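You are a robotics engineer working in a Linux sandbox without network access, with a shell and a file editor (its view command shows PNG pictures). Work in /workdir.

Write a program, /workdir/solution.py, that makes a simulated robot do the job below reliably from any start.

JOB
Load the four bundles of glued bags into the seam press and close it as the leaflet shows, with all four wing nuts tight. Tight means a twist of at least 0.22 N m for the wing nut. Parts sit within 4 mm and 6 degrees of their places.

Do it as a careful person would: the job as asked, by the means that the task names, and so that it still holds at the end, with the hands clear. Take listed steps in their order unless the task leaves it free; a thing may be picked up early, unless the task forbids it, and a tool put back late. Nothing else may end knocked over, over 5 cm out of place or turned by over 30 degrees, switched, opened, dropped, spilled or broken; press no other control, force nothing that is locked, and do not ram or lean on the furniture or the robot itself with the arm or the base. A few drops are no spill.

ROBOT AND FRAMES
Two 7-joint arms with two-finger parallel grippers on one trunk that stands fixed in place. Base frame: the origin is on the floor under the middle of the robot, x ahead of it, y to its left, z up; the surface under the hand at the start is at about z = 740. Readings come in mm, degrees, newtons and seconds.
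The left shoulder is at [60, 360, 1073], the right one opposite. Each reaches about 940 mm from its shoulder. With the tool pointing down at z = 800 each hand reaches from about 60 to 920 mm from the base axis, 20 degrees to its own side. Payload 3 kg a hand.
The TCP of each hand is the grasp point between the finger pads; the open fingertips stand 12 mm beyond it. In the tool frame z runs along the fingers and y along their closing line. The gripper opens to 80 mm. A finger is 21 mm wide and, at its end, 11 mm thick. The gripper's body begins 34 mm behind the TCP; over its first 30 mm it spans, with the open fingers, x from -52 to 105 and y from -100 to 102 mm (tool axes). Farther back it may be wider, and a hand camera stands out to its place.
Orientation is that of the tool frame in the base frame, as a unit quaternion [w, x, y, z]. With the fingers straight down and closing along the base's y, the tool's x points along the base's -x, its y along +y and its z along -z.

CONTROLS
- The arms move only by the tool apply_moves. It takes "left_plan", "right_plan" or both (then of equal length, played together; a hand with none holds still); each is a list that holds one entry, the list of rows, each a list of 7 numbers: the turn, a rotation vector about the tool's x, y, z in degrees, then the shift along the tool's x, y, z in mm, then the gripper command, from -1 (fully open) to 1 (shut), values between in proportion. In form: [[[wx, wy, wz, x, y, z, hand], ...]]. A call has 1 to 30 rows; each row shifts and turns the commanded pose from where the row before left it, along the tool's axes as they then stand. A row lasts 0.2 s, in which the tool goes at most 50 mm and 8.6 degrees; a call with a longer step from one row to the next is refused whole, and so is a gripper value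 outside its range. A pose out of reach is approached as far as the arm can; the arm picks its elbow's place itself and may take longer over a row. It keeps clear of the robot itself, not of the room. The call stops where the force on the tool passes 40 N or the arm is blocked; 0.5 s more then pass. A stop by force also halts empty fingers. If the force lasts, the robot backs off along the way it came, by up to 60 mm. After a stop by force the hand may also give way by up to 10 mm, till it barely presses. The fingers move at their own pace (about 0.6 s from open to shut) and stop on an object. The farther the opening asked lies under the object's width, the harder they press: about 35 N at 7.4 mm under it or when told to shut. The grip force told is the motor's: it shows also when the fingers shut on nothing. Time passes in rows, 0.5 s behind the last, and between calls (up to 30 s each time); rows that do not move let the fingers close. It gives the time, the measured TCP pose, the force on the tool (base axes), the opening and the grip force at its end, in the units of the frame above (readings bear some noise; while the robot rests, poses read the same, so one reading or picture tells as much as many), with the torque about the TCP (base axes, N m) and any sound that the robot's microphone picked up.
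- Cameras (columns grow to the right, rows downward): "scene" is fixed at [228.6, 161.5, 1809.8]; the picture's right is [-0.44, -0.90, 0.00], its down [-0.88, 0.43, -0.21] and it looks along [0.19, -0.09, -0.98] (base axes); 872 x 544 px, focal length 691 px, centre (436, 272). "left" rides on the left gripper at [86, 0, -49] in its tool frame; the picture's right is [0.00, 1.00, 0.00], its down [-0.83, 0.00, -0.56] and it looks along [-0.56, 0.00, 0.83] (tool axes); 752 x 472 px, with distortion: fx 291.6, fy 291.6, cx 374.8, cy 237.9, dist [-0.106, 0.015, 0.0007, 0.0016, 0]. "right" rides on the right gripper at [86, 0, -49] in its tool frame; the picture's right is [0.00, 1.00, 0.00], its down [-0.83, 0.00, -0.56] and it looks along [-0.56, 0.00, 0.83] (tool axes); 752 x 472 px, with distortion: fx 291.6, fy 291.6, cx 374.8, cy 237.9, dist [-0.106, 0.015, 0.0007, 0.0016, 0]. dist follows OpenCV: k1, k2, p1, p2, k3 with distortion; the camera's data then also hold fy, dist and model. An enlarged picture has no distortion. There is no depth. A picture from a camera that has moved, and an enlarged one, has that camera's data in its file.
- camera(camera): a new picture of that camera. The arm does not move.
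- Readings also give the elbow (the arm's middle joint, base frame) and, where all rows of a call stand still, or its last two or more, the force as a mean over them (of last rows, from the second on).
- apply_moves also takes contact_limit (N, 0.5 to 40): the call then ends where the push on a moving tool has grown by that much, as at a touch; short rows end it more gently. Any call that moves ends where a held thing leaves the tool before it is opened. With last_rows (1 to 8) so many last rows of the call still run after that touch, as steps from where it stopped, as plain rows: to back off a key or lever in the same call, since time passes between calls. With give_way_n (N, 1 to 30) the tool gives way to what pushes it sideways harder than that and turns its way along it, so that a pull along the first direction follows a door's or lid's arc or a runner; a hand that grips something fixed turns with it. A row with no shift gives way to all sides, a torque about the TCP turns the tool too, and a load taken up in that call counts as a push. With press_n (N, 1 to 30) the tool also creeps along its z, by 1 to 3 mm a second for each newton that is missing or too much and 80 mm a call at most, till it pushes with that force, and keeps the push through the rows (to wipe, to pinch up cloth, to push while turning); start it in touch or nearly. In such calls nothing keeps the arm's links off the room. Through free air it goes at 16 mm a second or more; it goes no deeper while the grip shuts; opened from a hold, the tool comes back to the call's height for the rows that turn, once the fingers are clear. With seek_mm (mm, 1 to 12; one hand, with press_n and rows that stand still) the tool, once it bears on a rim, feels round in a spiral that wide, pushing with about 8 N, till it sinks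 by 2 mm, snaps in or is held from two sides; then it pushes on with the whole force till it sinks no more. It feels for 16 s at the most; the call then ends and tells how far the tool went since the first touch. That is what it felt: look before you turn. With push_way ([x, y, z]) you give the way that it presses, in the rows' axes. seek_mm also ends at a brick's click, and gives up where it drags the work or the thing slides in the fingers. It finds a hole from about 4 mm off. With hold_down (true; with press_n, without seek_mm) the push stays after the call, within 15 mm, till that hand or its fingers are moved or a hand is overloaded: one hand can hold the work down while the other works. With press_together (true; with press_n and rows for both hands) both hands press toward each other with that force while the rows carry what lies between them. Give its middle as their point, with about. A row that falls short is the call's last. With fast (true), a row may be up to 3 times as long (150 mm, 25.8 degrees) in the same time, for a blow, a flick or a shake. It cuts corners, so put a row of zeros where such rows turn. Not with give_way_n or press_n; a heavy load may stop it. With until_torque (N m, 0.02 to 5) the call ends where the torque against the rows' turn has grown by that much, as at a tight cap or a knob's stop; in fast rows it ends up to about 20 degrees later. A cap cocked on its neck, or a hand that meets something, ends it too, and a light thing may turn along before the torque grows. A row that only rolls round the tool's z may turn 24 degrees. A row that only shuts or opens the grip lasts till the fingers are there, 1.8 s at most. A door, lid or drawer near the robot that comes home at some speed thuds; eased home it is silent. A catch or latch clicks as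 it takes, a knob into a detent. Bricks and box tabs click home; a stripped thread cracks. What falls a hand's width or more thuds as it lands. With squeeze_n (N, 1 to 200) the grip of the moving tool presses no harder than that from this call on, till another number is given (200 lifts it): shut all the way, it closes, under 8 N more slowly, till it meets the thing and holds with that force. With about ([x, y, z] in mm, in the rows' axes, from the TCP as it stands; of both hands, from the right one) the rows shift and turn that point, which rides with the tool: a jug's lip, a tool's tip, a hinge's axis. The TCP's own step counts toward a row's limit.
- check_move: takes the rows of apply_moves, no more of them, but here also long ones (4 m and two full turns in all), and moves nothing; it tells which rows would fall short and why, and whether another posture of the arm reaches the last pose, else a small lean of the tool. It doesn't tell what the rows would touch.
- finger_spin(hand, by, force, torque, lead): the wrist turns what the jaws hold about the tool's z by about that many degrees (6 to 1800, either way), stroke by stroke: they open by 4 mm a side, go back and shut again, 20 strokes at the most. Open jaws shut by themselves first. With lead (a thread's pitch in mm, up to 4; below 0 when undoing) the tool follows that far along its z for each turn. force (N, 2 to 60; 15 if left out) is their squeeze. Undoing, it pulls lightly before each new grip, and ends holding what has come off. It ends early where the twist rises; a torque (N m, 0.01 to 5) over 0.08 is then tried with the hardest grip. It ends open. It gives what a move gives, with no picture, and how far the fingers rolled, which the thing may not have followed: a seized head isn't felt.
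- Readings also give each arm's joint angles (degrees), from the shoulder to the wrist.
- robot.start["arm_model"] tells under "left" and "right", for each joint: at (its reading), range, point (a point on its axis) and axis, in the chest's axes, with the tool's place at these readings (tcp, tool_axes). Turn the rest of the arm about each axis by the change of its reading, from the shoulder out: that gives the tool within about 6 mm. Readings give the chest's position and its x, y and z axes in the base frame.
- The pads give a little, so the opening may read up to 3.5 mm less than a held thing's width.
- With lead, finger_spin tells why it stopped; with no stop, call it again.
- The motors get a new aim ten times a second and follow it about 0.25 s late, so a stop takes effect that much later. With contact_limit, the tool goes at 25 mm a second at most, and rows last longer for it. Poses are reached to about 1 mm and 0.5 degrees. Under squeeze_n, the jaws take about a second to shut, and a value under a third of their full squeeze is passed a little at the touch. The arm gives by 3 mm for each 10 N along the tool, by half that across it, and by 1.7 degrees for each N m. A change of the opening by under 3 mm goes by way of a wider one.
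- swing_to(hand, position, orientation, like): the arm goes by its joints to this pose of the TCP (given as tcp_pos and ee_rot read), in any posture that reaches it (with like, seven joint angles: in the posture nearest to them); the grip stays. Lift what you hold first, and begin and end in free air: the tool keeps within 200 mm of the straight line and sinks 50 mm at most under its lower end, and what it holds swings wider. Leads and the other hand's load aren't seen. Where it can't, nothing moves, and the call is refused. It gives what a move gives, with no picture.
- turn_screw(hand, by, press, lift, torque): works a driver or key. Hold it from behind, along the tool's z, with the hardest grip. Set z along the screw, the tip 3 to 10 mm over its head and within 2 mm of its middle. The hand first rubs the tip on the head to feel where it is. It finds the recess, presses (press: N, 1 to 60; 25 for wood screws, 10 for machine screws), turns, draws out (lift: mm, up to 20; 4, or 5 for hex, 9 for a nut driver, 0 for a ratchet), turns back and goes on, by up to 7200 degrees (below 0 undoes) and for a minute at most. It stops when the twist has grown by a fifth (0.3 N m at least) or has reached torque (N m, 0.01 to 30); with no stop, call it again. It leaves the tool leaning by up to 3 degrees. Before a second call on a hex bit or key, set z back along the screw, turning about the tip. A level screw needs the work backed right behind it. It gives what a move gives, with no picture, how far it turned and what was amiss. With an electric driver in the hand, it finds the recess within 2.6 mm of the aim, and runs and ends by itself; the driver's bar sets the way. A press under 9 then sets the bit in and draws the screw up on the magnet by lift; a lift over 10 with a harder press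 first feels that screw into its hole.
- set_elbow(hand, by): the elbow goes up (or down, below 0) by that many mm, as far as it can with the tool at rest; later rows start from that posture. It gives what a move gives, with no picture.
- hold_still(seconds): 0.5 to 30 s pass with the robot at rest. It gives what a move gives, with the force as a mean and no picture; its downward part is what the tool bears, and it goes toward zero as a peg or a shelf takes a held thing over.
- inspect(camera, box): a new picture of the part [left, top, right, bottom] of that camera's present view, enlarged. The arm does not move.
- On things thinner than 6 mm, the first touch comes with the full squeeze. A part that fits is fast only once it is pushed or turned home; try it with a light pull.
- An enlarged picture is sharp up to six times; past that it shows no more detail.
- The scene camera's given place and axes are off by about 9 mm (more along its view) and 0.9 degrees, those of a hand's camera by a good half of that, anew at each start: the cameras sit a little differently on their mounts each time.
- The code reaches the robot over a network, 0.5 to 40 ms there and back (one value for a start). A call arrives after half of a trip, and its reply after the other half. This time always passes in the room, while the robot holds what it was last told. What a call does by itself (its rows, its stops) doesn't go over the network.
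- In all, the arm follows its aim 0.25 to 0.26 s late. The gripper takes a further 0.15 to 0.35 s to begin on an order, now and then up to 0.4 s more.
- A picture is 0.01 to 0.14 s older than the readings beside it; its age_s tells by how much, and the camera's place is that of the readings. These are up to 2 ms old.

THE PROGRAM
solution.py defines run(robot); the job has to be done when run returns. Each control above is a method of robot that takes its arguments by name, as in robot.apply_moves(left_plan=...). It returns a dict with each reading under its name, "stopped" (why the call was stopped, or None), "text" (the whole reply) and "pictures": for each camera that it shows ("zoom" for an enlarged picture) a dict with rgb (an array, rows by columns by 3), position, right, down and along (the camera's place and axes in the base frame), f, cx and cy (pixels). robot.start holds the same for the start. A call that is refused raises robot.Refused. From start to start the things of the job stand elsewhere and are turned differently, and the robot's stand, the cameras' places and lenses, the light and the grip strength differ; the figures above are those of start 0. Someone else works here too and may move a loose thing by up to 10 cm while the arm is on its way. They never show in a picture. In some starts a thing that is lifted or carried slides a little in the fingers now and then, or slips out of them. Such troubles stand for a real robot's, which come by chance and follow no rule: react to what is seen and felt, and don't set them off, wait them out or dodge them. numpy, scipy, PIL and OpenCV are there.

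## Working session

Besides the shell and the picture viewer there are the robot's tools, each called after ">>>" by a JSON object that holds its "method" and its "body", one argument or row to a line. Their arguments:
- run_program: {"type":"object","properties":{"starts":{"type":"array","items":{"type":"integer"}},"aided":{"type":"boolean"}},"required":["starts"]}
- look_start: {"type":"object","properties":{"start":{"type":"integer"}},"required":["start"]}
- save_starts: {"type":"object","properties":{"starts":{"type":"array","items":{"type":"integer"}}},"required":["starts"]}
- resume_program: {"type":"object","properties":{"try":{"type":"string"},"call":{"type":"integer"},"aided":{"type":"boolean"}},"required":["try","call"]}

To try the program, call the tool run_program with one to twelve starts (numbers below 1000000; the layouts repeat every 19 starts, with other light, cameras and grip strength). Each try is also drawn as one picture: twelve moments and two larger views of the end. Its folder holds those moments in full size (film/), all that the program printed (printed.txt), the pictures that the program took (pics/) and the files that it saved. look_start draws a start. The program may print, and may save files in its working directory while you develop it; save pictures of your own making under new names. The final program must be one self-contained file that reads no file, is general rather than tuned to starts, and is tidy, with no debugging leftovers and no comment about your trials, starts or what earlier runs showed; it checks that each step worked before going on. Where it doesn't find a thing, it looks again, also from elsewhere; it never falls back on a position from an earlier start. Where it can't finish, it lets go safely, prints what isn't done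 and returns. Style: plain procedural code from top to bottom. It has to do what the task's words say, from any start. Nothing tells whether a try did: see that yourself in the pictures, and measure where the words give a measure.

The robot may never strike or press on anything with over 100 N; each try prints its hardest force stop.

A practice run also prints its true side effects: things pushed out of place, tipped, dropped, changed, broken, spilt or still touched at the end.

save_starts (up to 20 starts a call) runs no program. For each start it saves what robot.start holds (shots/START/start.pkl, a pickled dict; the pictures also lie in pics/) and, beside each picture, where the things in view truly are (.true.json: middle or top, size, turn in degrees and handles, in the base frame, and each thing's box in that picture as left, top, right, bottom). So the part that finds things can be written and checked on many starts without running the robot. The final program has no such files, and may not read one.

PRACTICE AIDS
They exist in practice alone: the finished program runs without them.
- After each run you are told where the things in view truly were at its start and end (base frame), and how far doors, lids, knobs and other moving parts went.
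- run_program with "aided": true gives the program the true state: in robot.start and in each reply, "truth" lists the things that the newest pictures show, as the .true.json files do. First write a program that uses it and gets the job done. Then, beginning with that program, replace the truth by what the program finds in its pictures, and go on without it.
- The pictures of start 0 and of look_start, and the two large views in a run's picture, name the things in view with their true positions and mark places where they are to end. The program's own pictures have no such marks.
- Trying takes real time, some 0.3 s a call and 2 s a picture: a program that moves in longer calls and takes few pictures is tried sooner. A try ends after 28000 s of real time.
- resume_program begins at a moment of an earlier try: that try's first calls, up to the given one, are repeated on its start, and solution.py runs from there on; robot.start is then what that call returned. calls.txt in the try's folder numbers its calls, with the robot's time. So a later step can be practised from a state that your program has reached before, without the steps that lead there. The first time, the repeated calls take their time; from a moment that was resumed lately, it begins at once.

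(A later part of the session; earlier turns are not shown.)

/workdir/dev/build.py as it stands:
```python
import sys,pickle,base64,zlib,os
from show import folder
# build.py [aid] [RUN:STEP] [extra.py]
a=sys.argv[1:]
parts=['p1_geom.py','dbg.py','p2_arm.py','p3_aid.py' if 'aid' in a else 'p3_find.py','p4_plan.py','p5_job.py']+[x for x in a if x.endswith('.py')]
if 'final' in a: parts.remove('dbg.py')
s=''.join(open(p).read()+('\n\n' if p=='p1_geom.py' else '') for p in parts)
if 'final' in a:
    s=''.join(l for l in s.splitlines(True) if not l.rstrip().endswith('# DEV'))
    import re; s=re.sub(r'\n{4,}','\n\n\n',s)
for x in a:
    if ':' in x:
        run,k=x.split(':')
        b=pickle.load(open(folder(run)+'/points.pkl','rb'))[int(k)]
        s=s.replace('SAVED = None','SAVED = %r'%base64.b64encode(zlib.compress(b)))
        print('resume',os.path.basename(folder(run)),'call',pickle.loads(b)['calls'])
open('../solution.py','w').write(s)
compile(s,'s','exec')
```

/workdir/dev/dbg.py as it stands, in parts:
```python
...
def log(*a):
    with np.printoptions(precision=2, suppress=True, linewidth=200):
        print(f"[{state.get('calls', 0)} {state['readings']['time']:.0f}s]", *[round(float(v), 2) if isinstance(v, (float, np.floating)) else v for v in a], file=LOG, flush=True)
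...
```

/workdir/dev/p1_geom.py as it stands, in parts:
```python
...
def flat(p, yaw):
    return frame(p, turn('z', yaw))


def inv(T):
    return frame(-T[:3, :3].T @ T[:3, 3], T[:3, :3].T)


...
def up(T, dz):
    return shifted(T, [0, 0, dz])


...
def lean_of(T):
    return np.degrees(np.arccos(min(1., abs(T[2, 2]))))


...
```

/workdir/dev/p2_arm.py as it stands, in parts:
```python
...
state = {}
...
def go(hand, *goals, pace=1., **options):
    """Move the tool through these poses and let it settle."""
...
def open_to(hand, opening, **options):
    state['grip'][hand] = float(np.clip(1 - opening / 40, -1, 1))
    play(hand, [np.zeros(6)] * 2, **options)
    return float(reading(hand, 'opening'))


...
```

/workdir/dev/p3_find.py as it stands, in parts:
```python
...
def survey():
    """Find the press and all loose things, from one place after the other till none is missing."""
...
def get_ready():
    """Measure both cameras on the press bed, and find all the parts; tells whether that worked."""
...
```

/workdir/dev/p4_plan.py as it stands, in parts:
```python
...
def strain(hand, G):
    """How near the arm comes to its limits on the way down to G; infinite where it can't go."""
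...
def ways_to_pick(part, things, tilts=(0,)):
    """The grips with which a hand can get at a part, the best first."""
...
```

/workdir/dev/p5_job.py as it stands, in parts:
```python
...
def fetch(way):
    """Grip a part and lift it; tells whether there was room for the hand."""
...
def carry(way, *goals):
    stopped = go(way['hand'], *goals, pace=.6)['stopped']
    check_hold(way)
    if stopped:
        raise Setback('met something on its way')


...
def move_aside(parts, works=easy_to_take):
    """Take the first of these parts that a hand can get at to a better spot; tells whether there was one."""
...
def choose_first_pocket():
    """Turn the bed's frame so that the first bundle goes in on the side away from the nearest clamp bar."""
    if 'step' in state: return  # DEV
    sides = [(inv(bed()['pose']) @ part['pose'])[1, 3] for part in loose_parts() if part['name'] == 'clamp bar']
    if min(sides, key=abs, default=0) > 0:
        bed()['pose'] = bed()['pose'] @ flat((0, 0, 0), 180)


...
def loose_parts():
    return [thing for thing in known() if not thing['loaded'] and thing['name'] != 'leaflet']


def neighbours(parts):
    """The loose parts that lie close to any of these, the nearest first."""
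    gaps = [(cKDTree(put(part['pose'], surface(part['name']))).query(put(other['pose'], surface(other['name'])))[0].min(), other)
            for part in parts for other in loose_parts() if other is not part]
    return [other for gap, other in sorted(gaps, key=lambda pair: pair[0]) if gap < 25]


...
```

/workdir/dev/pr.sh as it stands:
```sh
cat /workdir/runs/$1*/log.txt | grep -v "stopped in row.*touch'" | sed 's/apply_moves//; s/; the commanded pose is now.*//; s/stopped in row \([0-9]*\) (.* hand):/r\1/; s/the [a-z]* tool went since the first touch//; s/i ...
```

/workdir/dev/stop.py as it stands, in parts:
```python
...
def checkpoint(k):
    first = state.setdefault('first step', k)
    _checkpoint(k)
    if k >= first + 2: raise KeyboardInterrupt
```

```bash
cd /workdir/dev; bash pr.sh 045 150 | grep -v " spot " | head -120
```

```text
[448 756s] STEP 6
[448 756s] FETCH clamp bar right [521.32 -99.17 739.38] rel [24. 0. 14.5] 59.14 0.0 open 32.15 cost 1.12
[452 760s] fit right clamp bar [ 0.04 0.31 0.06 -0. 0.01 -0.35] 0.97
[452 760s] fit right wing nut [ 1.59 1.1 0.09 -0. 0. 0.01] 0.93
[452 760s] fit right clamp bar [ 1.23 -0.45 0.46 0. 0. 0.32] 0.88
[452 760s] gap 7.19
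[454 765s] fit right clamp bar [ 0.17 -0.83 0.59 0. -0.01 0.01] 0.92
[456 770s] opening 23.1 [ 0.5 -0.5 -0.7 -0.02 -0.02 0. ]
[457 772s] * ['r10 the held thing left the tool
The clamp bar slipped out of the fingers; looking again.
[466 785s] press left [-2.36 2.94 0.27 -0.05 -0.06 1.4 ] 0.34
[467 785s] press left [-2.76 -4.26 -1.73 -0.03 -0.3 2.8 ] 0.26
[468 785s] press left [-2.69 -4.37 -0.38 0.04 0.02 1.52] 0.34
[469 785s] press left [ 0.51 -0.4 -0.04 0.03 0.04 1.01] 0.26
[481 785s] survey left {'wing nut': 1} 0
[485 806s] press right [ 6.5 2.24 2.49 -0.08 -0.24 1.41] 0.36
[486 806s] press right [-3.04 -2.12 -0.35 0.04 -0.04 1.88] 0.35
[487 806s] press right [ 2.66 -0.36 0.12 -0. 0.02 -0.58] 0.2
[488 806s] press right [-0.32 1.7 -0.04 -0.03 -0. -0.3 ] 0.19
[491 806s] survey right {} 0
[497 818s] press left [ 3.01 3.08 -0.23 -0.09 0.05 0.48] 0.34
[498 818s] press left [ 0.05 0.64 -0.21 -0.03 -0.01 0.75] 0.23
[499 818s] press left [ 0.69 -1.89 0.43 -0.02 -0. 0.76] 0.35
[500 818s] press left [ 0.28 4.63 0.32 -0.05 0. 0.71] 0.2
[511 818s] survey left {'washer': 1} 1
[517 838s] press right [-2.45 1.21 0.62 0.08 -0.05 0.04] 0.31
[518 838s] press right [ 0.63 2.54 0.77 0.02 -0.04 0.57] 0.2
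[519 838s] press right [ 1.94 -1.54 5.7 -0.3 0.24 0.43] 0.36
[520 838s] press right [ 0.65 -1.59 0.29 0.08 -0.02 0.47] 0.22
[525 838s] survey right {} 1
[531 852s] press left [-0.55 6.33 0.74 0.05 -0.01 2.05] 0.58
[532 852s] press left [-3.12 -1.39 -0.21 -0. -0.09 2.5 ] 0.22
[533 852s] press left [-4.44 11.79 1.08 -0.27 -0.14 -0.52] 0.39
[534 852s] press left [-4. 12.31 0.4 -0.3 -0.21 1.31] 0.37
[538 852s] survey left {} 1
[544 867s] press right [-4.52 6. 1.29 -0.41 -0.12 1.84] 0.62
[545 867s] press right [ 8.84 8.47 1.18 -0.09 -0.14 0.76] 0.36
[546 867s] press right [ 5.69 3.01 0.5 -0.06 0.04 2.19] 0.17
[547 867s] press right [-2.6 -1.76 -0.17 0. -0.04 0.59] 0.23
[552 867s] survey right {} 1
[552 867s] FETCH clamp bar left [ 442.14 -159.42 739.32] rel [-24. 0. 14.5] 12.0 0.0 open 34 cost 1.16
[558 884s] press left [-0.14 2.54 0.17 -0.02 0.02 -0.49] 0.36
[558 884s] fit left clamp bar [-0.04 -0.02 0.35 0. 0.03 -0.04] 1.0
[558 884s] gap 10.5
[560 889s] fit left clamp bar [-0.9 0.64 0.32 0. 0. -0.03] 0.93
[562 894s] opening 23.4 [-0.4 0.3 0. -0.07 0.03 0.01]
[563 896s] * ['r9 the held thing left the tool
The clamp bar slipped out of the fingers; looking again.
[570 903s] press left [-2.19 3.21 0.36 -0.02 -0.06 1.23] 0.36
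[571 903s] press left [-2.71 -3.85 -1.13 0.1 -0.15 2.63] 0.26
[572 903s] press left [ 8.46 -3.84 -0.21 0.02 -0.08 1.52] 0.4
[573 903s] press left [ 0.63 10.27 -0.38 -0.25 0.02 -0.41] 0.35
[590 903s] survey left {'wing nut': 1} 2
[594 924s] press right [ 6.36 2.88 2.47 -0.08 -0.22 1.32] 0.37
[595 924s] press right [-3.04 -1.8 -0.13 0.03 -0.07 1.69] 0.34
[596 924s] press right [ 1.23 4.56 0.24 -0.07 0.02 1.68] 0.26
[597 924s] press right [-2.09 2.24 -0.55 -0.07 0.01 -0.74] 0.18
[599 924s] survey right {} 2
[605 935s] press left [ 3.65 4.56 -0.79 -0.07 0.05 0.47] 0.34
[606 935s] press left [ 1.08 0.32 -0.23 0.09 0.01 0.38] 0.25
[607 935s] press left [ 0.55 -0.24 -1.46 0.05 0.06 -1.27] 0.33
[608 935s] press left [-2.53 1.52 0.24 -0.02 -0.02 -3.05] 0.2
[619 935s] survey left {'washer': 1} 4
[625 956s] press right [-2.26 0.64 4.47 -0.11 0.09 0.11] 0.35
[626 956s] press right [ 0.92 2.51 -0.27 -0.05 0. -0.05] 0.21
[627 956s] press right [-3.35 5.51 -1.5 0.23 -0.04 4.43] 0.3
[628 956s] press right [ 1.01 -1.94 0.16 0.05 0. 0.38] 0.25
[634 956s] survey right {} 4
[640 972s] press left [-2.67 -7.64 1.75 0.03 -0.14 1.97] 0.54
[641 972s] press left [-3.92 -4.71 -0.9 0.08 -0.1 2.35] 0.21
[642 972s] press left [-2.09 3.87 0.21 -0.04 -0.03 -0.43] 0.33
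[643 972s] press left [ 4.72 -1.94 0.57 -0.07 0.13 4.16] 0.38
[647 972s] survey left {} 4
[653 986s] press right [-2.72 6.01 1.38 -0.41 -0.09 1.8 ] 0.6
[654 986s] press right [ 1.56 -3.47 -1.7 0.16 0.03 -0.91] 0.22
[655 986s] press right [ 2.78 8.66 1.16 -0.17 -0.02 0.44] 0.33
[656 986s] press right [-2.64 -2.41 0.04 0.05 -0.05 0.41] 0.24
[660 986s] survey right {} 4
[660 986s] SHIFT to [ 580. -220. 754.] 0.0 part lean 0.0
[660 986s] FETCH washer right [ 626.59 -226.92 748.6 ] rel [ 0. 0. 14.] 5.44 0.0 open 32 cost 0.0
[664 997s] fit right washer [ 3.21 -3.12 0.08 0. 0. 0. ] 1.0
[665 997s] fit right washer [-1.95 -2.98 -2.34 -0.01 -0.04 0. ] 0.5
The washer is not where it was seen; looking again.
[674 1010s] press left [-0.95 3.57 -0.23 -0.08 -0.05 1.37] 0.35
[675 1010s] press left [-3.39 -4.16 -1.89 -0.33 -0.49 3.12] 0.28
[676 1010s] press left [ 7.1 -3.4 -0.97 -0. -0. 1.64] 0.38
[677 1010s] press left [-0.63 -1.25 -0.17 -0.03 0.03 -0.8 ] 0.24
[692 1010s] survey left {'wing nut': 1, 'washer': 1} 0
[696 1038s] press right [-4.78 4.38 0.03 -0.15 -0.04 1.33] 0.33
[697 1038s] press right [-4.32 -1.89 -0.47 -0. -0.07 2.45] 0.37
[698 1038s] press right [-3.16 -3.27 -0.65 0.06 -0.07 0.57] 0.26
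[699 1038s] press right [ 5.53 3.36 0.56 -0.03 0.06 1.83] 0.26
[703 1038s] survey right {} 0
[709 1051s] press left [ 2.99 3.93 0.49 -0.06 0.02 0.09] 0.33
[710 1051s] press left [0.22 1.86 0.11 0.08 0.02 0.33] 0.23
[711 1051s] press left [ 0.52 -1.34 0.39 -0.03 0.01 0.46] 0.35
[712 1051s] press left [ 0.94 -2.79 0.02 0.05 0.01 1.54] 0.19
[723 1051s] survey left {'washer': 1} 0
[729 1075s] press right [-0.99 0.99 4.87 -0.13 0.17 0.17] 0.36
[730 1075s] press right [ 1.98 3.09 -0.18 -0.05 0.01 0.14] 0.21
[731 1075s] press right [ 1.57 -1.6 5.2 -0.14 0.07 0.53] 0.36
[732 1075s] press right [-0.5 1.72 0.17 0. -0.01 -0.52] 0.2
[738 1075s] survey right {} 0
[744 1092s] press left [-1.95 -4.72 0.07 0.04 -0.04 2.05] 0.57
[745 1092s] press left [-1.31 -3.08 0.1 0.05 -0.05 2.39] 0.25
[746 1092s] press left [-1.43 4.33 1.05 -0.05 -0.06 3.33] 0.44
[747 1092s] press left [-1.11 8.15 0.65 -0.14 0.02 -0.78] 0.37
[756 1092s] survey left {'washer': 1} 0
[762 1112s] press right [-4.75 7.66 1.15 -0.39 -0.08 1.89] 0.62
[763 1112s] press right [-1.19 6.85 0.19 -0.03 -0.09 1.4 ] 0.39
[764 1112s] press right [10.16 7.22 0.65 -0.13 -0.02 2.08] 0.22
[765 1112s] press right [ 6.78 0.06 1.44 -0.04 0.03 -0.54] 0.54
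[767 1112s] survey right {} 0
[767 1112s] FETCH clamp bar right [519.87 -61.99 738.44] rel [45. 0. 14.5] 45.9 0.0 open 30.52 cost 4.51
[771 1122s] fit right wing nut [ 1.77 -3.18 0.05 0.01 -0. -0.05] 0.89
[771 1122s] fit right clamp bar [-0.41 -3.19 0.97 0. -0.02 -0.08] 0.86
[771 1122s] gap 3.25
[773 1128s] fit right clamp bar [ 1.14 1.58 0.05 -0. -0. -0.11] 0.89
[775 1133s] opening 23.2 [-0.7 -0.3 1.5 -0.17 -0.15 -0.06]
[779 1140s] in hand [ 0.83 0.21 -0.42 -0.01 -0.28 -0.12] 0.85
```

View /workdir/runs/045_start74/film.png

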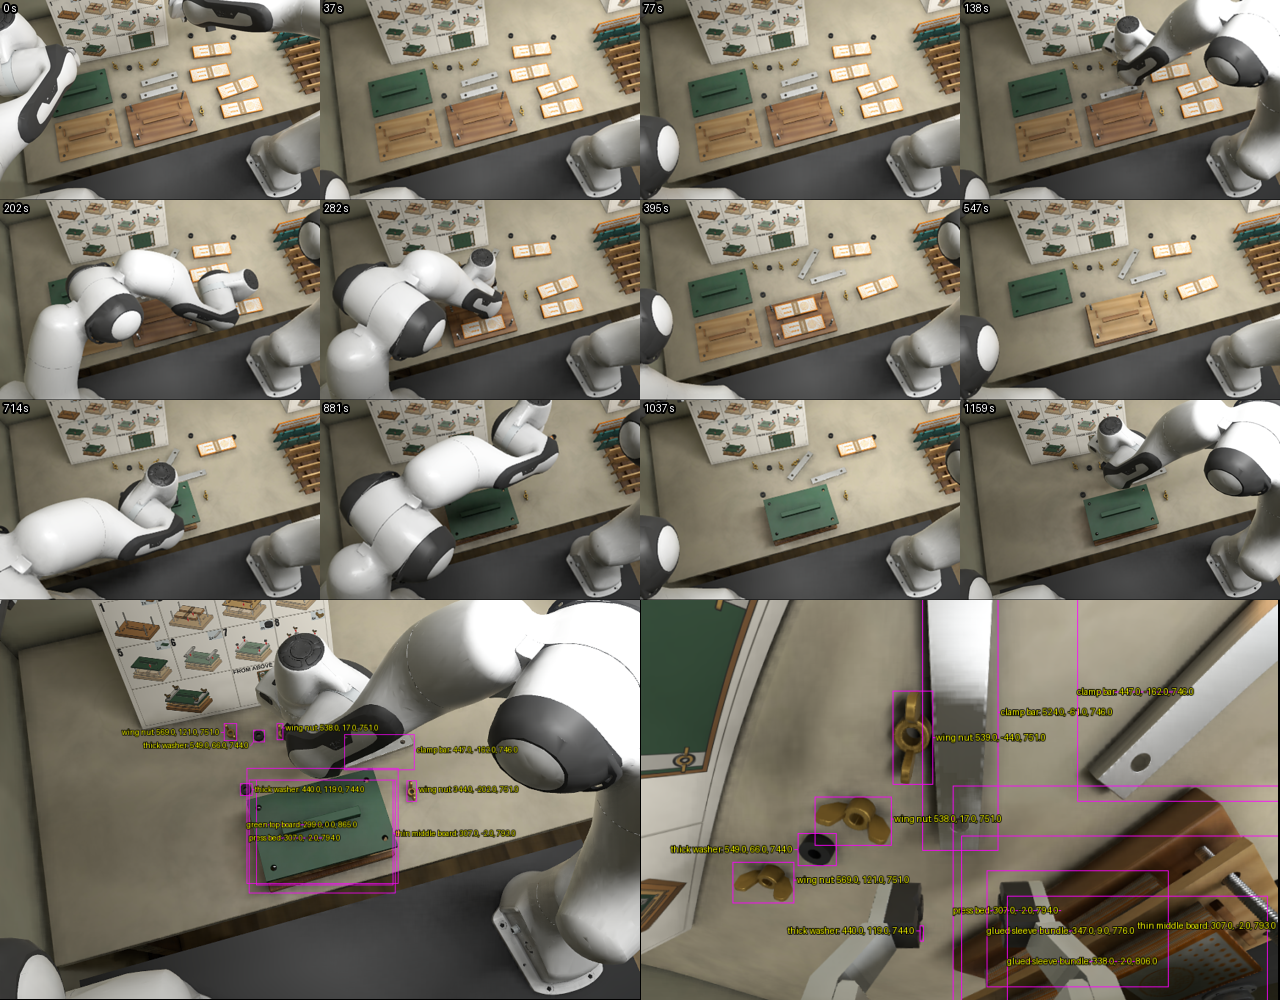

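```bash
cd /workdir/dev; cat > x13.py <<'E'

def do_job():
    get_ready(); choose_first_pocket(); checkpoint(0)
    for trial, (out, high) in enumerate(((3, 10), (5, 25), (2, 3), (7, 35))):
        bars = [p for p in loose_parts() if p['name'] == 'clamp bar']
        way = min((w for b in bars for w in ways_to_pick(b, state['things']) if w['hand'] == 'right'), key=lambda w: w['cost'])
        part = way['part']
        fetch(way)
        base = max((p for p in loose_parts() if p['name'] == 'bundle'), key=lambda p: p['pose'][0, 3])
        side = np.sign(base['pose'][0, 1])
        G = min((base['pose'] @ flat((0, side * (27.3 + out), 18 + high), s) @ inv(way['held']) for s in (0, 180)), key=lambda G: strain('right', G))
        carry(way, up(G, 110), G)
        open_to('right', 80)
        go('right', up(G, 100))
        part['lost'] = True
        survey()
        log('RESULT', part['name'], part['lost'], part['pose'][:3, 3], lean_of(part['pose']))
        if part['name'] == 'bar on edge': break
    checkpoint(1)
    for _ in range(4):
        if part['name'] != 'bar on edge': break
        move_aside([part]) or move_aside(neighbours([part]))
        log('RESULT', part['name'], part['lost'], part['pose'][:3, 3], lean_of(part['pose']))
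E
python build.py x13.py
```

```text
(no output)
```

>>> {"method": "run_program", "body": {
  "starts": [57,60]
}}

```text
start 57: the program ran to its end; ended at 543 s after 367 calls; force stops 0; side effects: none; picture: runs/046_start57/film.png
truly, at the start (base frame, mm): press bed middle [400.0, 74.0, 794.0], turned -89.0 degrees; glued sleeve bundle middle [327.0, -224.0, 749.0], turned 99.0 degrees; glued sleeve bundle middle [410.0, -185.0, 749.0], turned -90.0 degrees; thin middle board middle [352.0, 367.0, 748.0], turned -91.0 degrees; glued sleeve bundle middle [482.0, -154.0, 749.0], turned -90.0 degrees; glued sleeve bundle middle [576.0, -181.0, 749.0], turned -90.0 degrees; green top board middle [562.0, 428.0, 756.0], turned -98.0 degrees; clamp bar middle [513.0, 90.0, 746.0], turned 0.0 degrees; clamp bar middle [586.0, -10.0, 746.0], turned 21.0 degrees; thick washer middle [655.0, 36.0, 744.0], turned -62.0 degrees; thick washer middle [630.0, 178.0, 744.0], turned -171.0 degrees; thick washer middle [289.0, -89.0, 744.0], turned -67.0 degrees; thick washer middle [662.0, 231.0, 744.0], turned 87.0 degrees; wing nut middle [531.0, 228.0, 751.0], turned 117.0 degrees; wing nut middle [572.0, 157.0, 751.0], turned 147.0 degrees; wing nut middle [269.0, 88.0, 751.0], turned 80.0 degrees
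truly, at the end (base frame, mm): press bed middle [400.0, 74.0, 794.0], turned -89.0 degrees; glued sleeve bundle middle [327.0, -224.0, 749.0], turned 99.0 degrees; glued sleeve bundle middle [410.0, -185.0, 749.0], turned -90.0 degrees; thin middle board middle [352.0, 367.0, 748.0], turned -91.0 degrees; glued sleeve bundle middle [482.0, -154.0, 749.0], turned -90.0 degrees; glued sleeve bundle middle [576.0, -181.0, 749.0], turned -90.0 degrees; green top board middle [562.0, 428.0, 756.0], turned -98.0 degrees; clamp bar middle [513.0, 90.0, 746.0], turned 0.0 degrees; clamp bar middle [632.0, -183.0, 746.0], turned 5.0 degrees; thick washer middle [655.0, 36.0, 744.0], turned -62.0 degrees; thick washer middle [630.0, 178.0, 744.0], turned -171.0 degrees; thick washer middle [289.0, -89.0, 744.0], turned -67.0 degrees; thick washer middle [662.0, 231.0, 744.0], turned 87.0 degrees; wing nut middle [531.0, 228.0, 751.0], turned 117.0 degrees; wing nut middle [572.0, 157.0, 751.0], turned 147.0 degrees; wing nut middle [269.0, 88.0, 751.0], turned 80.0 degrees
real 763 MB 240 cpu 237
Not done: 4 x bundle to put in, 1 x middle board to put in, 1 x top board to put in, 2 x clamp bar to put in, 4 x washer to put in, 4 x wing nut to put in, 4 x wing nut to tighten.

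start 60: the program crashed; ended at 544 s after 308 calls; force stops 0; side effects: none; picture: runs/046_start60/film.png
truly, at the start (base frame, mm): press bed middle [380.0, -28.0, 794.0], turned -88.0 degrees; glued sleeve bundle middle [312.0, -281.0, 749.0], turned 100.0 degrees; glued sleeve bundle middle [409.0, -350.0, 749.0], turned 91.0 degrees; thin middle board middle [357.0, 266.0, 748.0], turned -95.0 degrees; glued sleeve bundle middle [502.0, -273.0, 749.0], turned -97.0 degrees; glued sleeve bundle middle [623.0, -283.0, 749.0], turned -92.0 degrees; green top board middle [540.0, 314.0, 756.0], turned -92.0 degrees; clamp bar middle [500.0, 36.0, 746.0], turned -5.0 degrees; clamp bar middle [562.0, -18.0, 746.0], turned 8.0 degrees; thick washer middle [266.0, -42.0, 744.0], turned 87.0 degrees; thick washer middle [677.0, 150.0, 744.0], turned 160.0 degrees; thick washer middle [660.0, 85.0, 744.0], turned 136.0 degrees; thick washer middle [614.0, -90.0, 744.0], turned 104.0 degrees; wing nut middle [576.0, 121.0, 751.0], turned -21.0 degrees; wing nut middle [515.0, 152.0, 751.0], turned -46.0 degrees; wing nut middle [585.0, -155.0, 751.0], turned 101.0 degrees
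truly, at the end (base frame, mm): press bed middle [380.0, -28.0, 794.0], turned -88.0 degrees; glued sleeve bundle middle [312.0, -281.0, 749.0], turned 100.0 degrees; glued sleeve bundle middle [409.0, -350.0, 749.0], turned 91.0 degrees; thin middle board middle [357.0, 266.0, 748.0], turned -95.0 degrees; glued sleeve bundle middle [502.0, -273.0, 749.0], turned -97.0 degrees; glued sleeve bundle middle [620.0, -283.0, 749.0], turned -92.0 degrees; green top board middle [540.0, 314.0, 756.0], turned -92.0 degrees; clamp bar middle [660.0, -284.0, 752.0], turned -95.0 degrees; clamp bar middle [680.0, -285.0, 746.0], turned 175.0 degrees; thick washer middle [266.0, -42.0, 744.0], turned 87.0 degrees; thick washer middle [677.0, 150.0, 744.0], turned 160.0 degrees; thick washer middle [660.0, 85.0, 744.0], turned 136.0 degrees; thick washer middle [614.0, -90.0, 744.0], turned 104.0 degrees; wing nut middle [576.0, 121.0, 751.0], turned -21.0 degrees; wing nut middle [515.0, 152.0, 751.0], turned -46.0 degrees; wing nut middle [585.0, -155.0, 751.0], turned 101.0 degrees
real 816 MB 240 cpu 323
Traceback (most recent call last):
  File "solution.py", line 1828, in run
    do_job()
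    ~~~~~~^^
  File "solution.py", line 1843, in do_job
    way = min((w for b in bars for w in ways_to_pick(b, state['things']) if w['hand'] == 'right'), key=lambda w: w['cost'])
ValueError: min() iterable argument is empty
```

```bash
cd /workdir/dev; for s in 57 60; do bash pr.sh 046_start$s 130 | sed -n '/STEP 0/,$p' | grep "spot bar on\|RESULT\|survey\|FETCH\|PUSH\|pushed\|spot clamp" | head -70; done
```

```text
[78 85s] FETCH clamp bar right [586.05 -10.54 740.06] rel [24. 0. 14.5] 29.57 0.0 open 34 cost 0.01
[102 129s] spot clamp bar [1.0] [512.77 91.05 738.96] 0.08
[103 129s] spot clamp bar [0.28] [ 608.59 -181.64 770.87] 0.45
[107 129s] spot clamp bar [1.0] [ 629.64 -181.02 738.8 ] 0.35
[108 129s] spot bar on edge [0.42] [494.54 87.48 740.04] 0.09
[109 129s] spot bar on edge [0.44] [530.04 87.49 740.02] 0.01
[110 129s] spot bar on edge [0.45] [494.47 89.89 740.07] 0.09
[111 129s] spot bar on edge [0.48] [530.1 92.48 740.02] 0.01
[112 129s] spot bar on edge [1.0] [842.57 316.44 739.88] 0.05
[114 129s] spot clamp bar [0.99] [ 629.51 -180.67 739.27] 0.3
[114 129s] survey left {} 0
[120 139s] spot clamp bar [1.0] [514.31 89.12 738.57] 0.07
[121 139s] spot clamp bar [1.0] [ 630.3 -182.72 739.37] 0.06
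[123 139s] survey right {} 0
[123 139s] RESULT clamp bar False [ 630.3 -182.72 739.37] 0.0
[123 139s] FETCH clamp bar right [ 630.3 -182.72 739.37] rel [12. 0. 17.] 22.96 0.0 open 27.89 cost 8.55
[147 180s] spot clamp bar [0.36] [ 608.63 -181.3 780.59] 0.4
[150 180s] spot clamp bar [0.44] [488.71 92.99 739.6 ] 0.03
[151 180s] spot clamp bar [0.99] [ 642.55 -180.96 739.29] 0.35
[152 180s] spot bar on edge [0.43] [494.53 87.49 740.04] 0.09
[153 180s] spot bar on edge [0.49] [530.06 92.7 739.96] 0.01
[154 180s] spot bar on edge [0.43] [494.53 87.6 740. ] 0.09
[155 180s] spot bar on edge [0.48] [530.08 92.71 739.96] 0.01
[156 180s] spot bar on edge [0.0] [852.5 317.5 740. ] 0.0
[158 180s] spot clamp bar [1.0] [ 642.33 -180.67 739.77] 0.31
[158 180s] survey left {} 0
[168 189s] survey right {} 0
[168 189s] RESULT clamp bar False [ 644.35 -181.15 740.01] 0.0
[168 189s] FETCH clamp bar right [ 644.35 -181.15 740.01] rel [-24. 0. 19.5] 30.31 0.0 open 32.0 cost 4.41
[192 231s] spot clamp bar [0.37] [ 606.96 -181.8 761.03] 0.07
[198 231s] spot clamp bar [0.99] [ 635.83 -183.43 739.5 ] 0.39
[199 231s] spot clamp bar [0.49] [505.77 -23.91 739.03] 0.01
[200 231s] spot clamp bar [0.49] [488.87 92.68 739.96] 0.03
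[201 231s] spot clamp bar [0.27] [692.58 -24.98 743.97] 0.07
[202 231s] spot clamp bar [0.27] [694.23 7.86 742.44] 0.14
[203 231s] spot bar on edge [0.43] [494.56 84.98 740.06] 0.09
[204 231s] spot bar on edge [0.45] [530.16 85.01 740.01] 0.01
[205 231s] spot bar on edge [0.71] [697.99 -18.64 744.44] 0.13
[206 231s] spot bar on edge [0.45] [494.56 84.99 740.05] 0.1
[207 231s] spot bar on edge [0.48] [530.17 89.76 740.09] 0.02
[208 231s] spot bar on edge [0.0] [855. 315. 740.] 0.0
[210 231s] spot clamp bar [0.99] [ 635.8 -183.23 739.57] 0.34
[210 231s] survey left {} 0
[219 243s] survey right {} 0
[219 243s] RESULT clamp bar False [ 636.37 -183.33 739.65] 0.0
[219 243s] FETCH clamp bar right [ 636.37 -183.33 739.65] rel [-24. 0. 19.5] 30.43 0.0 open 32.0 cost 4.41
[243 284s] spot clamp bar [0.0] [ 610.41 -181.24 792.88] 0.14
[248 284s] spot clamp bar [0.45] [488.52 92.05 740.15] 0.04
[249 284s] spot clamp bar [0.45] [488.53 92.92 739.63] 0.04
[255 284s] spot bar on edge [0.42] [494.31 87.36 740.08] 0.09
[256 284s] spot bar on edge [0.73] [529.83 90.32 739.87] 0.01
[257 284s] spot bar on edge [0.45] [494.3 90.23 739.96] 0.08
[258 284s] spot bar on edge [0.48] [529.85 92.66 739.93] 0.01
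[259 284s] spot bar on edge [0.0] [862.5 317.5 740. ] 0.0
[261 284s] spot clamp bar [0.48] [ 652.31 -172.36 740.27] 0.13
[261 284s] spot clamp bar [0.47, 0.57, 0.55, 0.42, 0.57, 0.56, 0.57] [ 643.11 -146.73 757.19] 38.57
[262 284s] spot clamp bar [0.5] [ 645.42 -159.18 749.32] 0.11
[262 284s] spot clamp bar [0.48, 0.57, 0.56, 0.5, 0.54, 0.47, 0.52] [ 647.42 -161.48 744.99] 36.35
[263 284s] spot clamp bar [0.57] [ 497.41 -134.87 770.19] 0.27
[263 284s] spot clamp bar [0.72, 0.4, 0.46, 0.4, 0.36, 0.43, 0.44] [ 498.45 -134.81 770. ] 0.9
[263 284s] survey left {'clamp bar': 1, 'wing nut': 1} 0
[270 353s] spot clamp bar [0.24] [ 607.1 -181.19 792.52] 0.23
[278 353s] spot clamp bar [0.16] [ 370.38 -229.71 739.82] 0.03
[279 353s] spot clamp bar [0.21] [ 369.66 -190.25 740.24] 0.01
[280 353s] spot clamp bar [0.42] [ 652.25 -166.99 738.87] 0.19
[286 353s] spot bar on edge [0.78] [ 450. -185.02 739.83] 0.15
[287 353s] spot bar on edge [0.7] [494.61 84.99 740. ] 0.22
[288 353s] spot bar on edge [0.73] [533.06 85. 740.08] 0.03
[289 353s] spot bar on edge [0.77] [ 450.01 -185.02 739.84] 0.15
[290 353s] spot bar on edge [0.88] [ 450.47 -157.58 740.1 ] 0.06
[70 81s] FETCH clamp bar right [562.01 -17.29 738.76] rel [24. 0. 14.5] 16.13 0.0 open 33.63 cost 0.02
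[94 124s] spot clamp bar [0.31] [ 653.84 -282.3 767.88] 0.37
[96 124s] spot clamp bar [0.39] [473.51 16.05 741.24] 0.05
[97 124s] spot clamp bar [0.37] [470.06 -22.51 740.13] 0.01
[98 124s] spot clamp bar [0.32] [448.95 305.11 740.2 ] 0.05
[99 124s] spot clamp bar [0.38] [473.81 18.75 741.09] 0.04
[100 124s] spot clamp bar [0.17] [471.62 -2. 739.57] 0.02
[101 124s] spot clamp bar [0.32] [448.93 305.24 740.26] 0.05
[102 124s] spot bar on edge [0.62] [367.5 538.01 740.79] 0.4
[103 124s] spot bar on edge [0.56] [410. 538.08 740.54] 0.05
[104 124s] spot bar on edge [0.41] [622.5 537.69 740.18] 0.02
[105 124s] spot bar on edge [0.46] [715. 537.6 740.11] 0.03
[106 124s] spot bar on edge [0.4] [760. 537.53 740.06] 0.04
[107 124s] spot bar on edge [0.55] [516.71 37.48 739.97] 0.04
[109 124s] spot clamp bar [0.97] [ 673.7 -286.79 738.83] 0.35
[109 124s] survey left {} 0
[114 135s] survey right {} 0
[114 135s] RESULT clamp bar False [ 674.11 -285.52 738.85] 0.0
[114 135s] FETCH clamp bar right [500.02 35.74 739.07] rel [-33. 0. 19.5] -0.1 0.0 open 27.5 cost 10.74
[138 177s] spot clamp bar [0.4] [ 670.52 -285.73 738.4 ] 0.32
[139 177s] spot clamp bar [0.27] [ 656.1 -282.25 782.82] 0.25
[143 177s] spot clamp bar [0.3] [449.39 305.47 740.17] 0.05
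[144 177s] spot clamp bar [0.38] [266.66 12.22 741.61] 0.17
[145 177s] spot clamp bar [0.16] [469.87 -49.45 739.85] 0.09
[146 177s] spot clamp bar [0.34] [480.98 539.72 739.59] 0.03
[147 177s] spot clamp bar [0.31] [448.52 294.7 740.21] 0.05
[148 177s] spot clamp bar [0.13] [467.72 0.28 737.65] 0.06
[149 177s] spot clamp bar [0.44] [802.9 538.44 741.13] 0.45
[150 177s] spot clamp bar [0.33] [502.42 539.65 739.55] 0.03
[151 177s] spot bar on edge [0.62] [367.49 539.43 739.91] 0.47
[152 177s] spot bar on edge [0.55] [452.5 539.52 739.41] 0.21
[153 177s] spot bar on edge [0.43] [497.51 538.64 740.97] 0.04
[154 177s] spot bar on edge [0.41] [620. 538.38 740.74] 0.02
[155 177s] spot bar on edge [0.41] [757.49 538.34 740.7 ] 0.02
[156 177s] spot bar on edge [0.42] [712.5 538.3 740.71] 0.03
[157 177s] spot bar on edge [0.43] [517.51 538.62 740.94] 0.04
[158 177s] spot bar on edge [0.55] [546.97 434.85 737.15] 0.29
[160 177s] spot clamp bar [0.57] [ 664.75 -282.93 755.63] 0.1
[160 177s] spot clamp bar [0.68, 0.64, 0.64, 0.86, 0.61, 0.53, 0.68] [ 660.22 -283.45 755.15] 8.82
[161 177s] spot clamp bar [0.57] [ 659.94 -270.54 769.68] 0.15
[161 177s] spot clamp bar [0.67, 0.66, 0.63, 0.87, 0.63, 0.62, 0.52] [ 660.24 -283.56 754.97] 8.79
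[162 177s] spot clamp bar [0.53] [ 669.15 -299.88 740.53] 0.3
[162 177s] spot clamp bar [0.84, 0.67, 0.62, 0.86, 0.57, 0.64, 0.58] [ 660.46 -283.35 755.16] 7.68
[163 177s] spot clamp bar [0.55] [ 655.44 -257.95 784.06] 0.27
[163 177s] spot clamp bar [0.68, 0.66, 0.87, 0.66, 0.68, 0.52, 0.65] [ 660.43 -283.56 755.07] 8.18
[165 177s] spot clamp bar [0.72] [ 659.14 -270.26 768.63] 0.81
[165 177s] spot clamp bar [0.85, 0.63, 0.6, 0.67, 0.59, 0.69, 0.49] [ 656.45 -271.28 766.75] 9.51
[166 177s] spot clamp bar [0.57] [ 664.62 -282.47 756.09] 0.11
[166 177s] spot clamp bar [0.62, 0.66, 0.56, 0.62, 0.85, 0.62, 0.55] [ 660.12 -283.06 755.5 ] 8.72
[167 177s] spot clamp bar [0.54] [ 669.33 -301.34 739.67] 0.23
[167 177s] spot clamp bar [0.84, 0.54, 0.58, 0.85, 0.58, 0.57, 0.61] [ 659.83 -282.45 755.97] 9.1
[168 177s] spot clamp bar [0.54] [ 655.33 -257.47 784.45] 0.22
[168 177s] spot clamp bar [0.68, 0.64, 0.64, 0.66, 0.66, 0.61, 0.57] [ 656.2 -256.7 781.47] 2.71
[168 177s] survey left {'clamp bar': 2} 7
[174 289s] spot clamp bar [0.56] [ 670.62 -285.28 738.24] 0.21
[175 289s] spot clamp bar [0.49] [ 657.21 -281.96 782.99] 0.14
[176 289s] spot clamp bar [0.91] [ 662.31 -281.41 755.82] 9.23
[177 289s] spot clamp bar [0.26] [473.94 21.87 739.65] 0.03
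[178 289s] spot clamp bar [0.25] [475.08 -15. 740.03] 0.02
[179 289s] spot clamp bar [0.42] [267.67 21.19 741.96] 0.26
[180 289s] spot clamp bar [0.26] [475.05 -15. 739.99] 0.03
[181 289s] spot clamp bar [0.17] [469.69 11.01 740.97] 0.07
[182 289s] spot clamp bar [0.24] [473.79 -54.78 740.17] 0.03
[183 289s] spot bar on edge [0.54] [ 725.09 -119.93 743.8 ] 0.17
[184 289s] spot bar on edge [0.58] [ 727.78 -210.55 744.12] 0.14
[185 289s] spot bar on edge [0.53] [723. -14.86 744.02] 0.26
[187 289s] spot clamp bar [0.6] [ 641.27 -259.88 839.72] 0.07
[187 289s] spot clamp bar [0.58, 0.63, 0.68, 0.72, 0.62, 0.66, 0.63] [ 660.09 -277.47 788.8 ] 19.85
[188 289s] spot clamp bar [0.58] [ 637.49 -259.89 853.44] 0.2
[188 289s] spot clamp bar [0.55, 0.63, 0.63, 0.72, 0.7, 0.64, 0.68] [ 646.17 -272.06 829.5 ] 27.58
```

View /workdir/runs/046_start60/film.png

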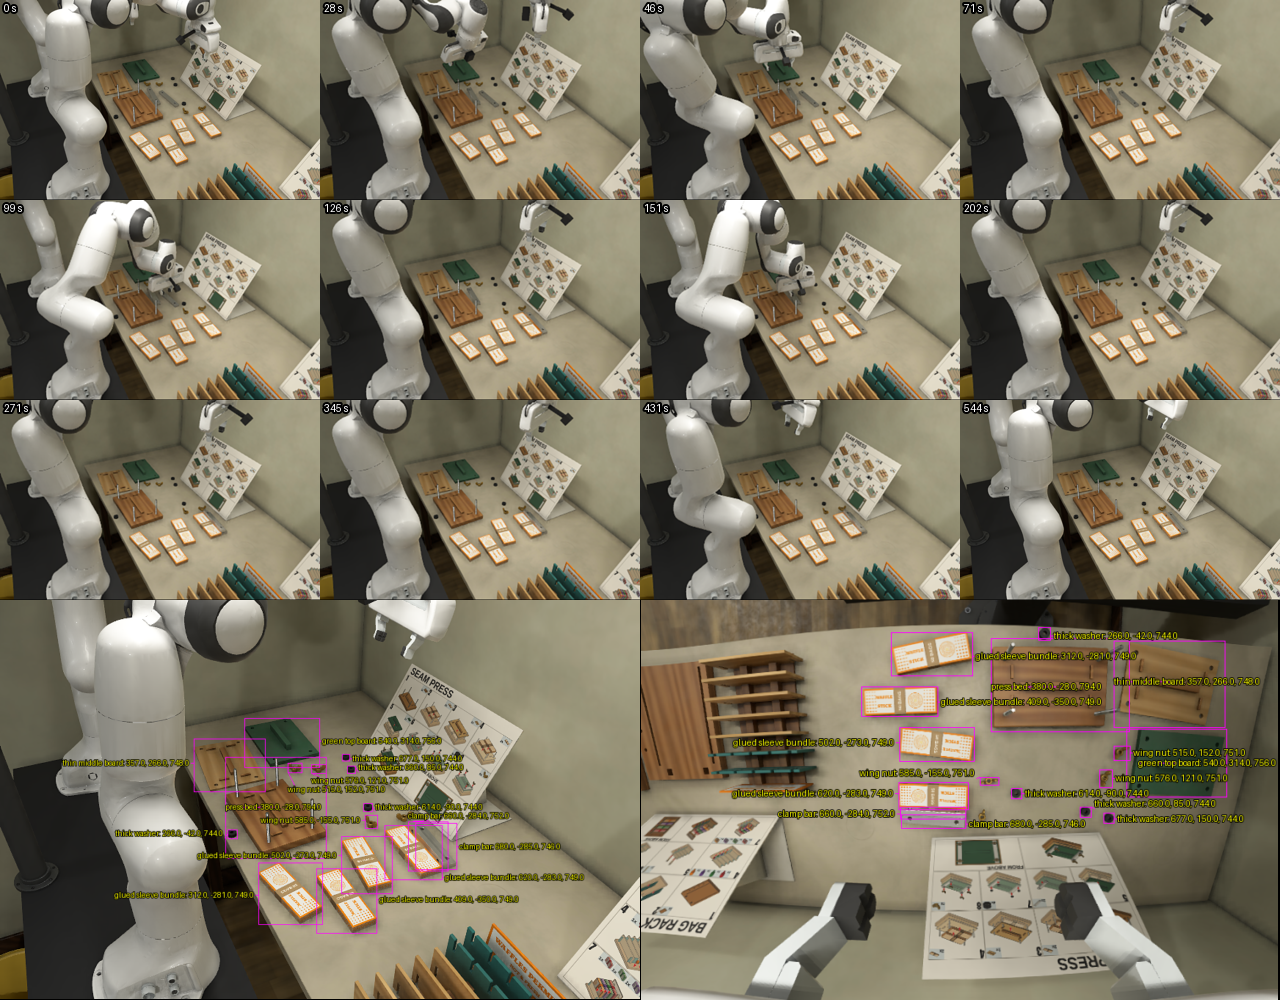

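```bash
cd /workdir/dev; bash pr.sh 046_start57 130 | sed -n '/^\[24[0-9] /,$p' | grep -v "spot wing\|spot washer\| press " | awk '{ if ($0 !~ /spot/ || $0 ~ /0\.[789][0-9]*\]|1\.0\]/) print }' | head -60; python show.py 46.57 239-241 261 290 >/dev/null
```

```text
[245 284s] spot bundle [1.0] [ 480.52 -152.9 740.57] 0.21
[246 284s] spot bundle [0.99] [ 408.49 -183.26 740.29] 0.25
[247 284s] spot bundle [0.97] [ 573.8 -180.8 739.38] 0.27
[256 284s] spot bar on edge [0.73] [529.83 90.32 739.87] 0.01
[263 284s] survey left {'clamp bar': 1, 'wing nut': 1} 0
[269 353s] spot middle board [0.97] [355.23 366.05 735.95] 0.26
[277 353s] spot bundle [0.99] [ 576.67 -183.03 739.85] 0.27
[286 353s] spot bar on edge [0.78] [ 450. -185.02 739.83] 0.15
[287 353s] spot bar on edge [0.7] [494.61 84.99 740. ] 0.22
[288 353s] spot bar on edge [0.73] [533.06 85. 740.08] 0.03
[289 353s] spot bar on edge [0.77] [ 450.01 -185.02 739.84] 0.15
[290 353s] spot bar on edge [0.88] [ 450.47 -157.58 740.1 ] 0.06
[294 353s] spot clamp bar [0.3, 0.68, 0.56, 0.31, 0.68, 0.32, 0.72] [ 552.31 -182.76 763.02] 27.6
[295 353s] survey right {'clamp bar': 1} 0
[306 424s] spot bar on edge [0.73] [ 442.4 -177.45 739.57] 0.13
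[315 424s] survey left {'clamp bar': 1} 0
[324 488s] spot bundle [1.0] [ 480.32 -155.67 740.62] 0.58
[325 488s] spot bundle [0.99] [ 573.97 -182.96 740.08] 0.66
[330 488s] spot bar on edge [0.98] [ 653.27 -183.75 740.62] 0.57
[330 488s] survey right {} 0
[330 488s] RESULT bar on edge False [ 653.27 -183.75 740.62] 0.0
[330 488s] STEP 1
[330 488s] PUSH [-26.82 -3.14 6. ]
[330 488s] FETCH bar on edge right [ 653.27 -183.75 740.62] rel [ 0. -24. 28.] -54.51 0.0 open 10 cost 0.46
[334 496s] fit right wing nut [ 1.91 -1.95 -0.07 -0. -0. 0.03] 0.85
[334 496s] fit right bundle [ 2.19 -1.05 -0.48 0. 0.01 -0.1 ] 0.96
[334 496s] fit right bar on edge [ 1.43 -0.65 0.07 -0.02 -0. -0.1 ] 0.95
[334 496s] gap 4.3
[336 502s] fit right bar on edge [ 0.1 0.19 -0.48 0.01 0. -0.18] 0.81
[338 508s] pushed [-28.7 -1.8 5.9] [-0.4 0.3 0.1 0. -0.01 0.01]
[349 522s] spot clamp bar [0.89] [ 630.21 -182.67 738.76] 0.22
[351 522s] spot bundle [1.0] [ 480.15 -152.71 739.88] 0.13
[352 522s] spot bundle [0.99] [ 408. -183.49 739.31] 0.28
[353 522s] spot bundle [0.98] [ 573.67 -179.92 739.67] 0.23
[353 522s] survey left {} 0
[359 530s] spot middle board [0.93] [355.64 368.02 735.89] 0.22
[363 530s] survey right {} 0
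[363 530s] RESULT clamp bar False [ 632.75 -183.15 739.05] 0.0
real 763 MB 240 cpu 237
Not done: 4 x bundle to put in, 1 x middle board to put in, 1 x top board to put in, 2 x clamp bar to put in, 4 x washer to put in
```

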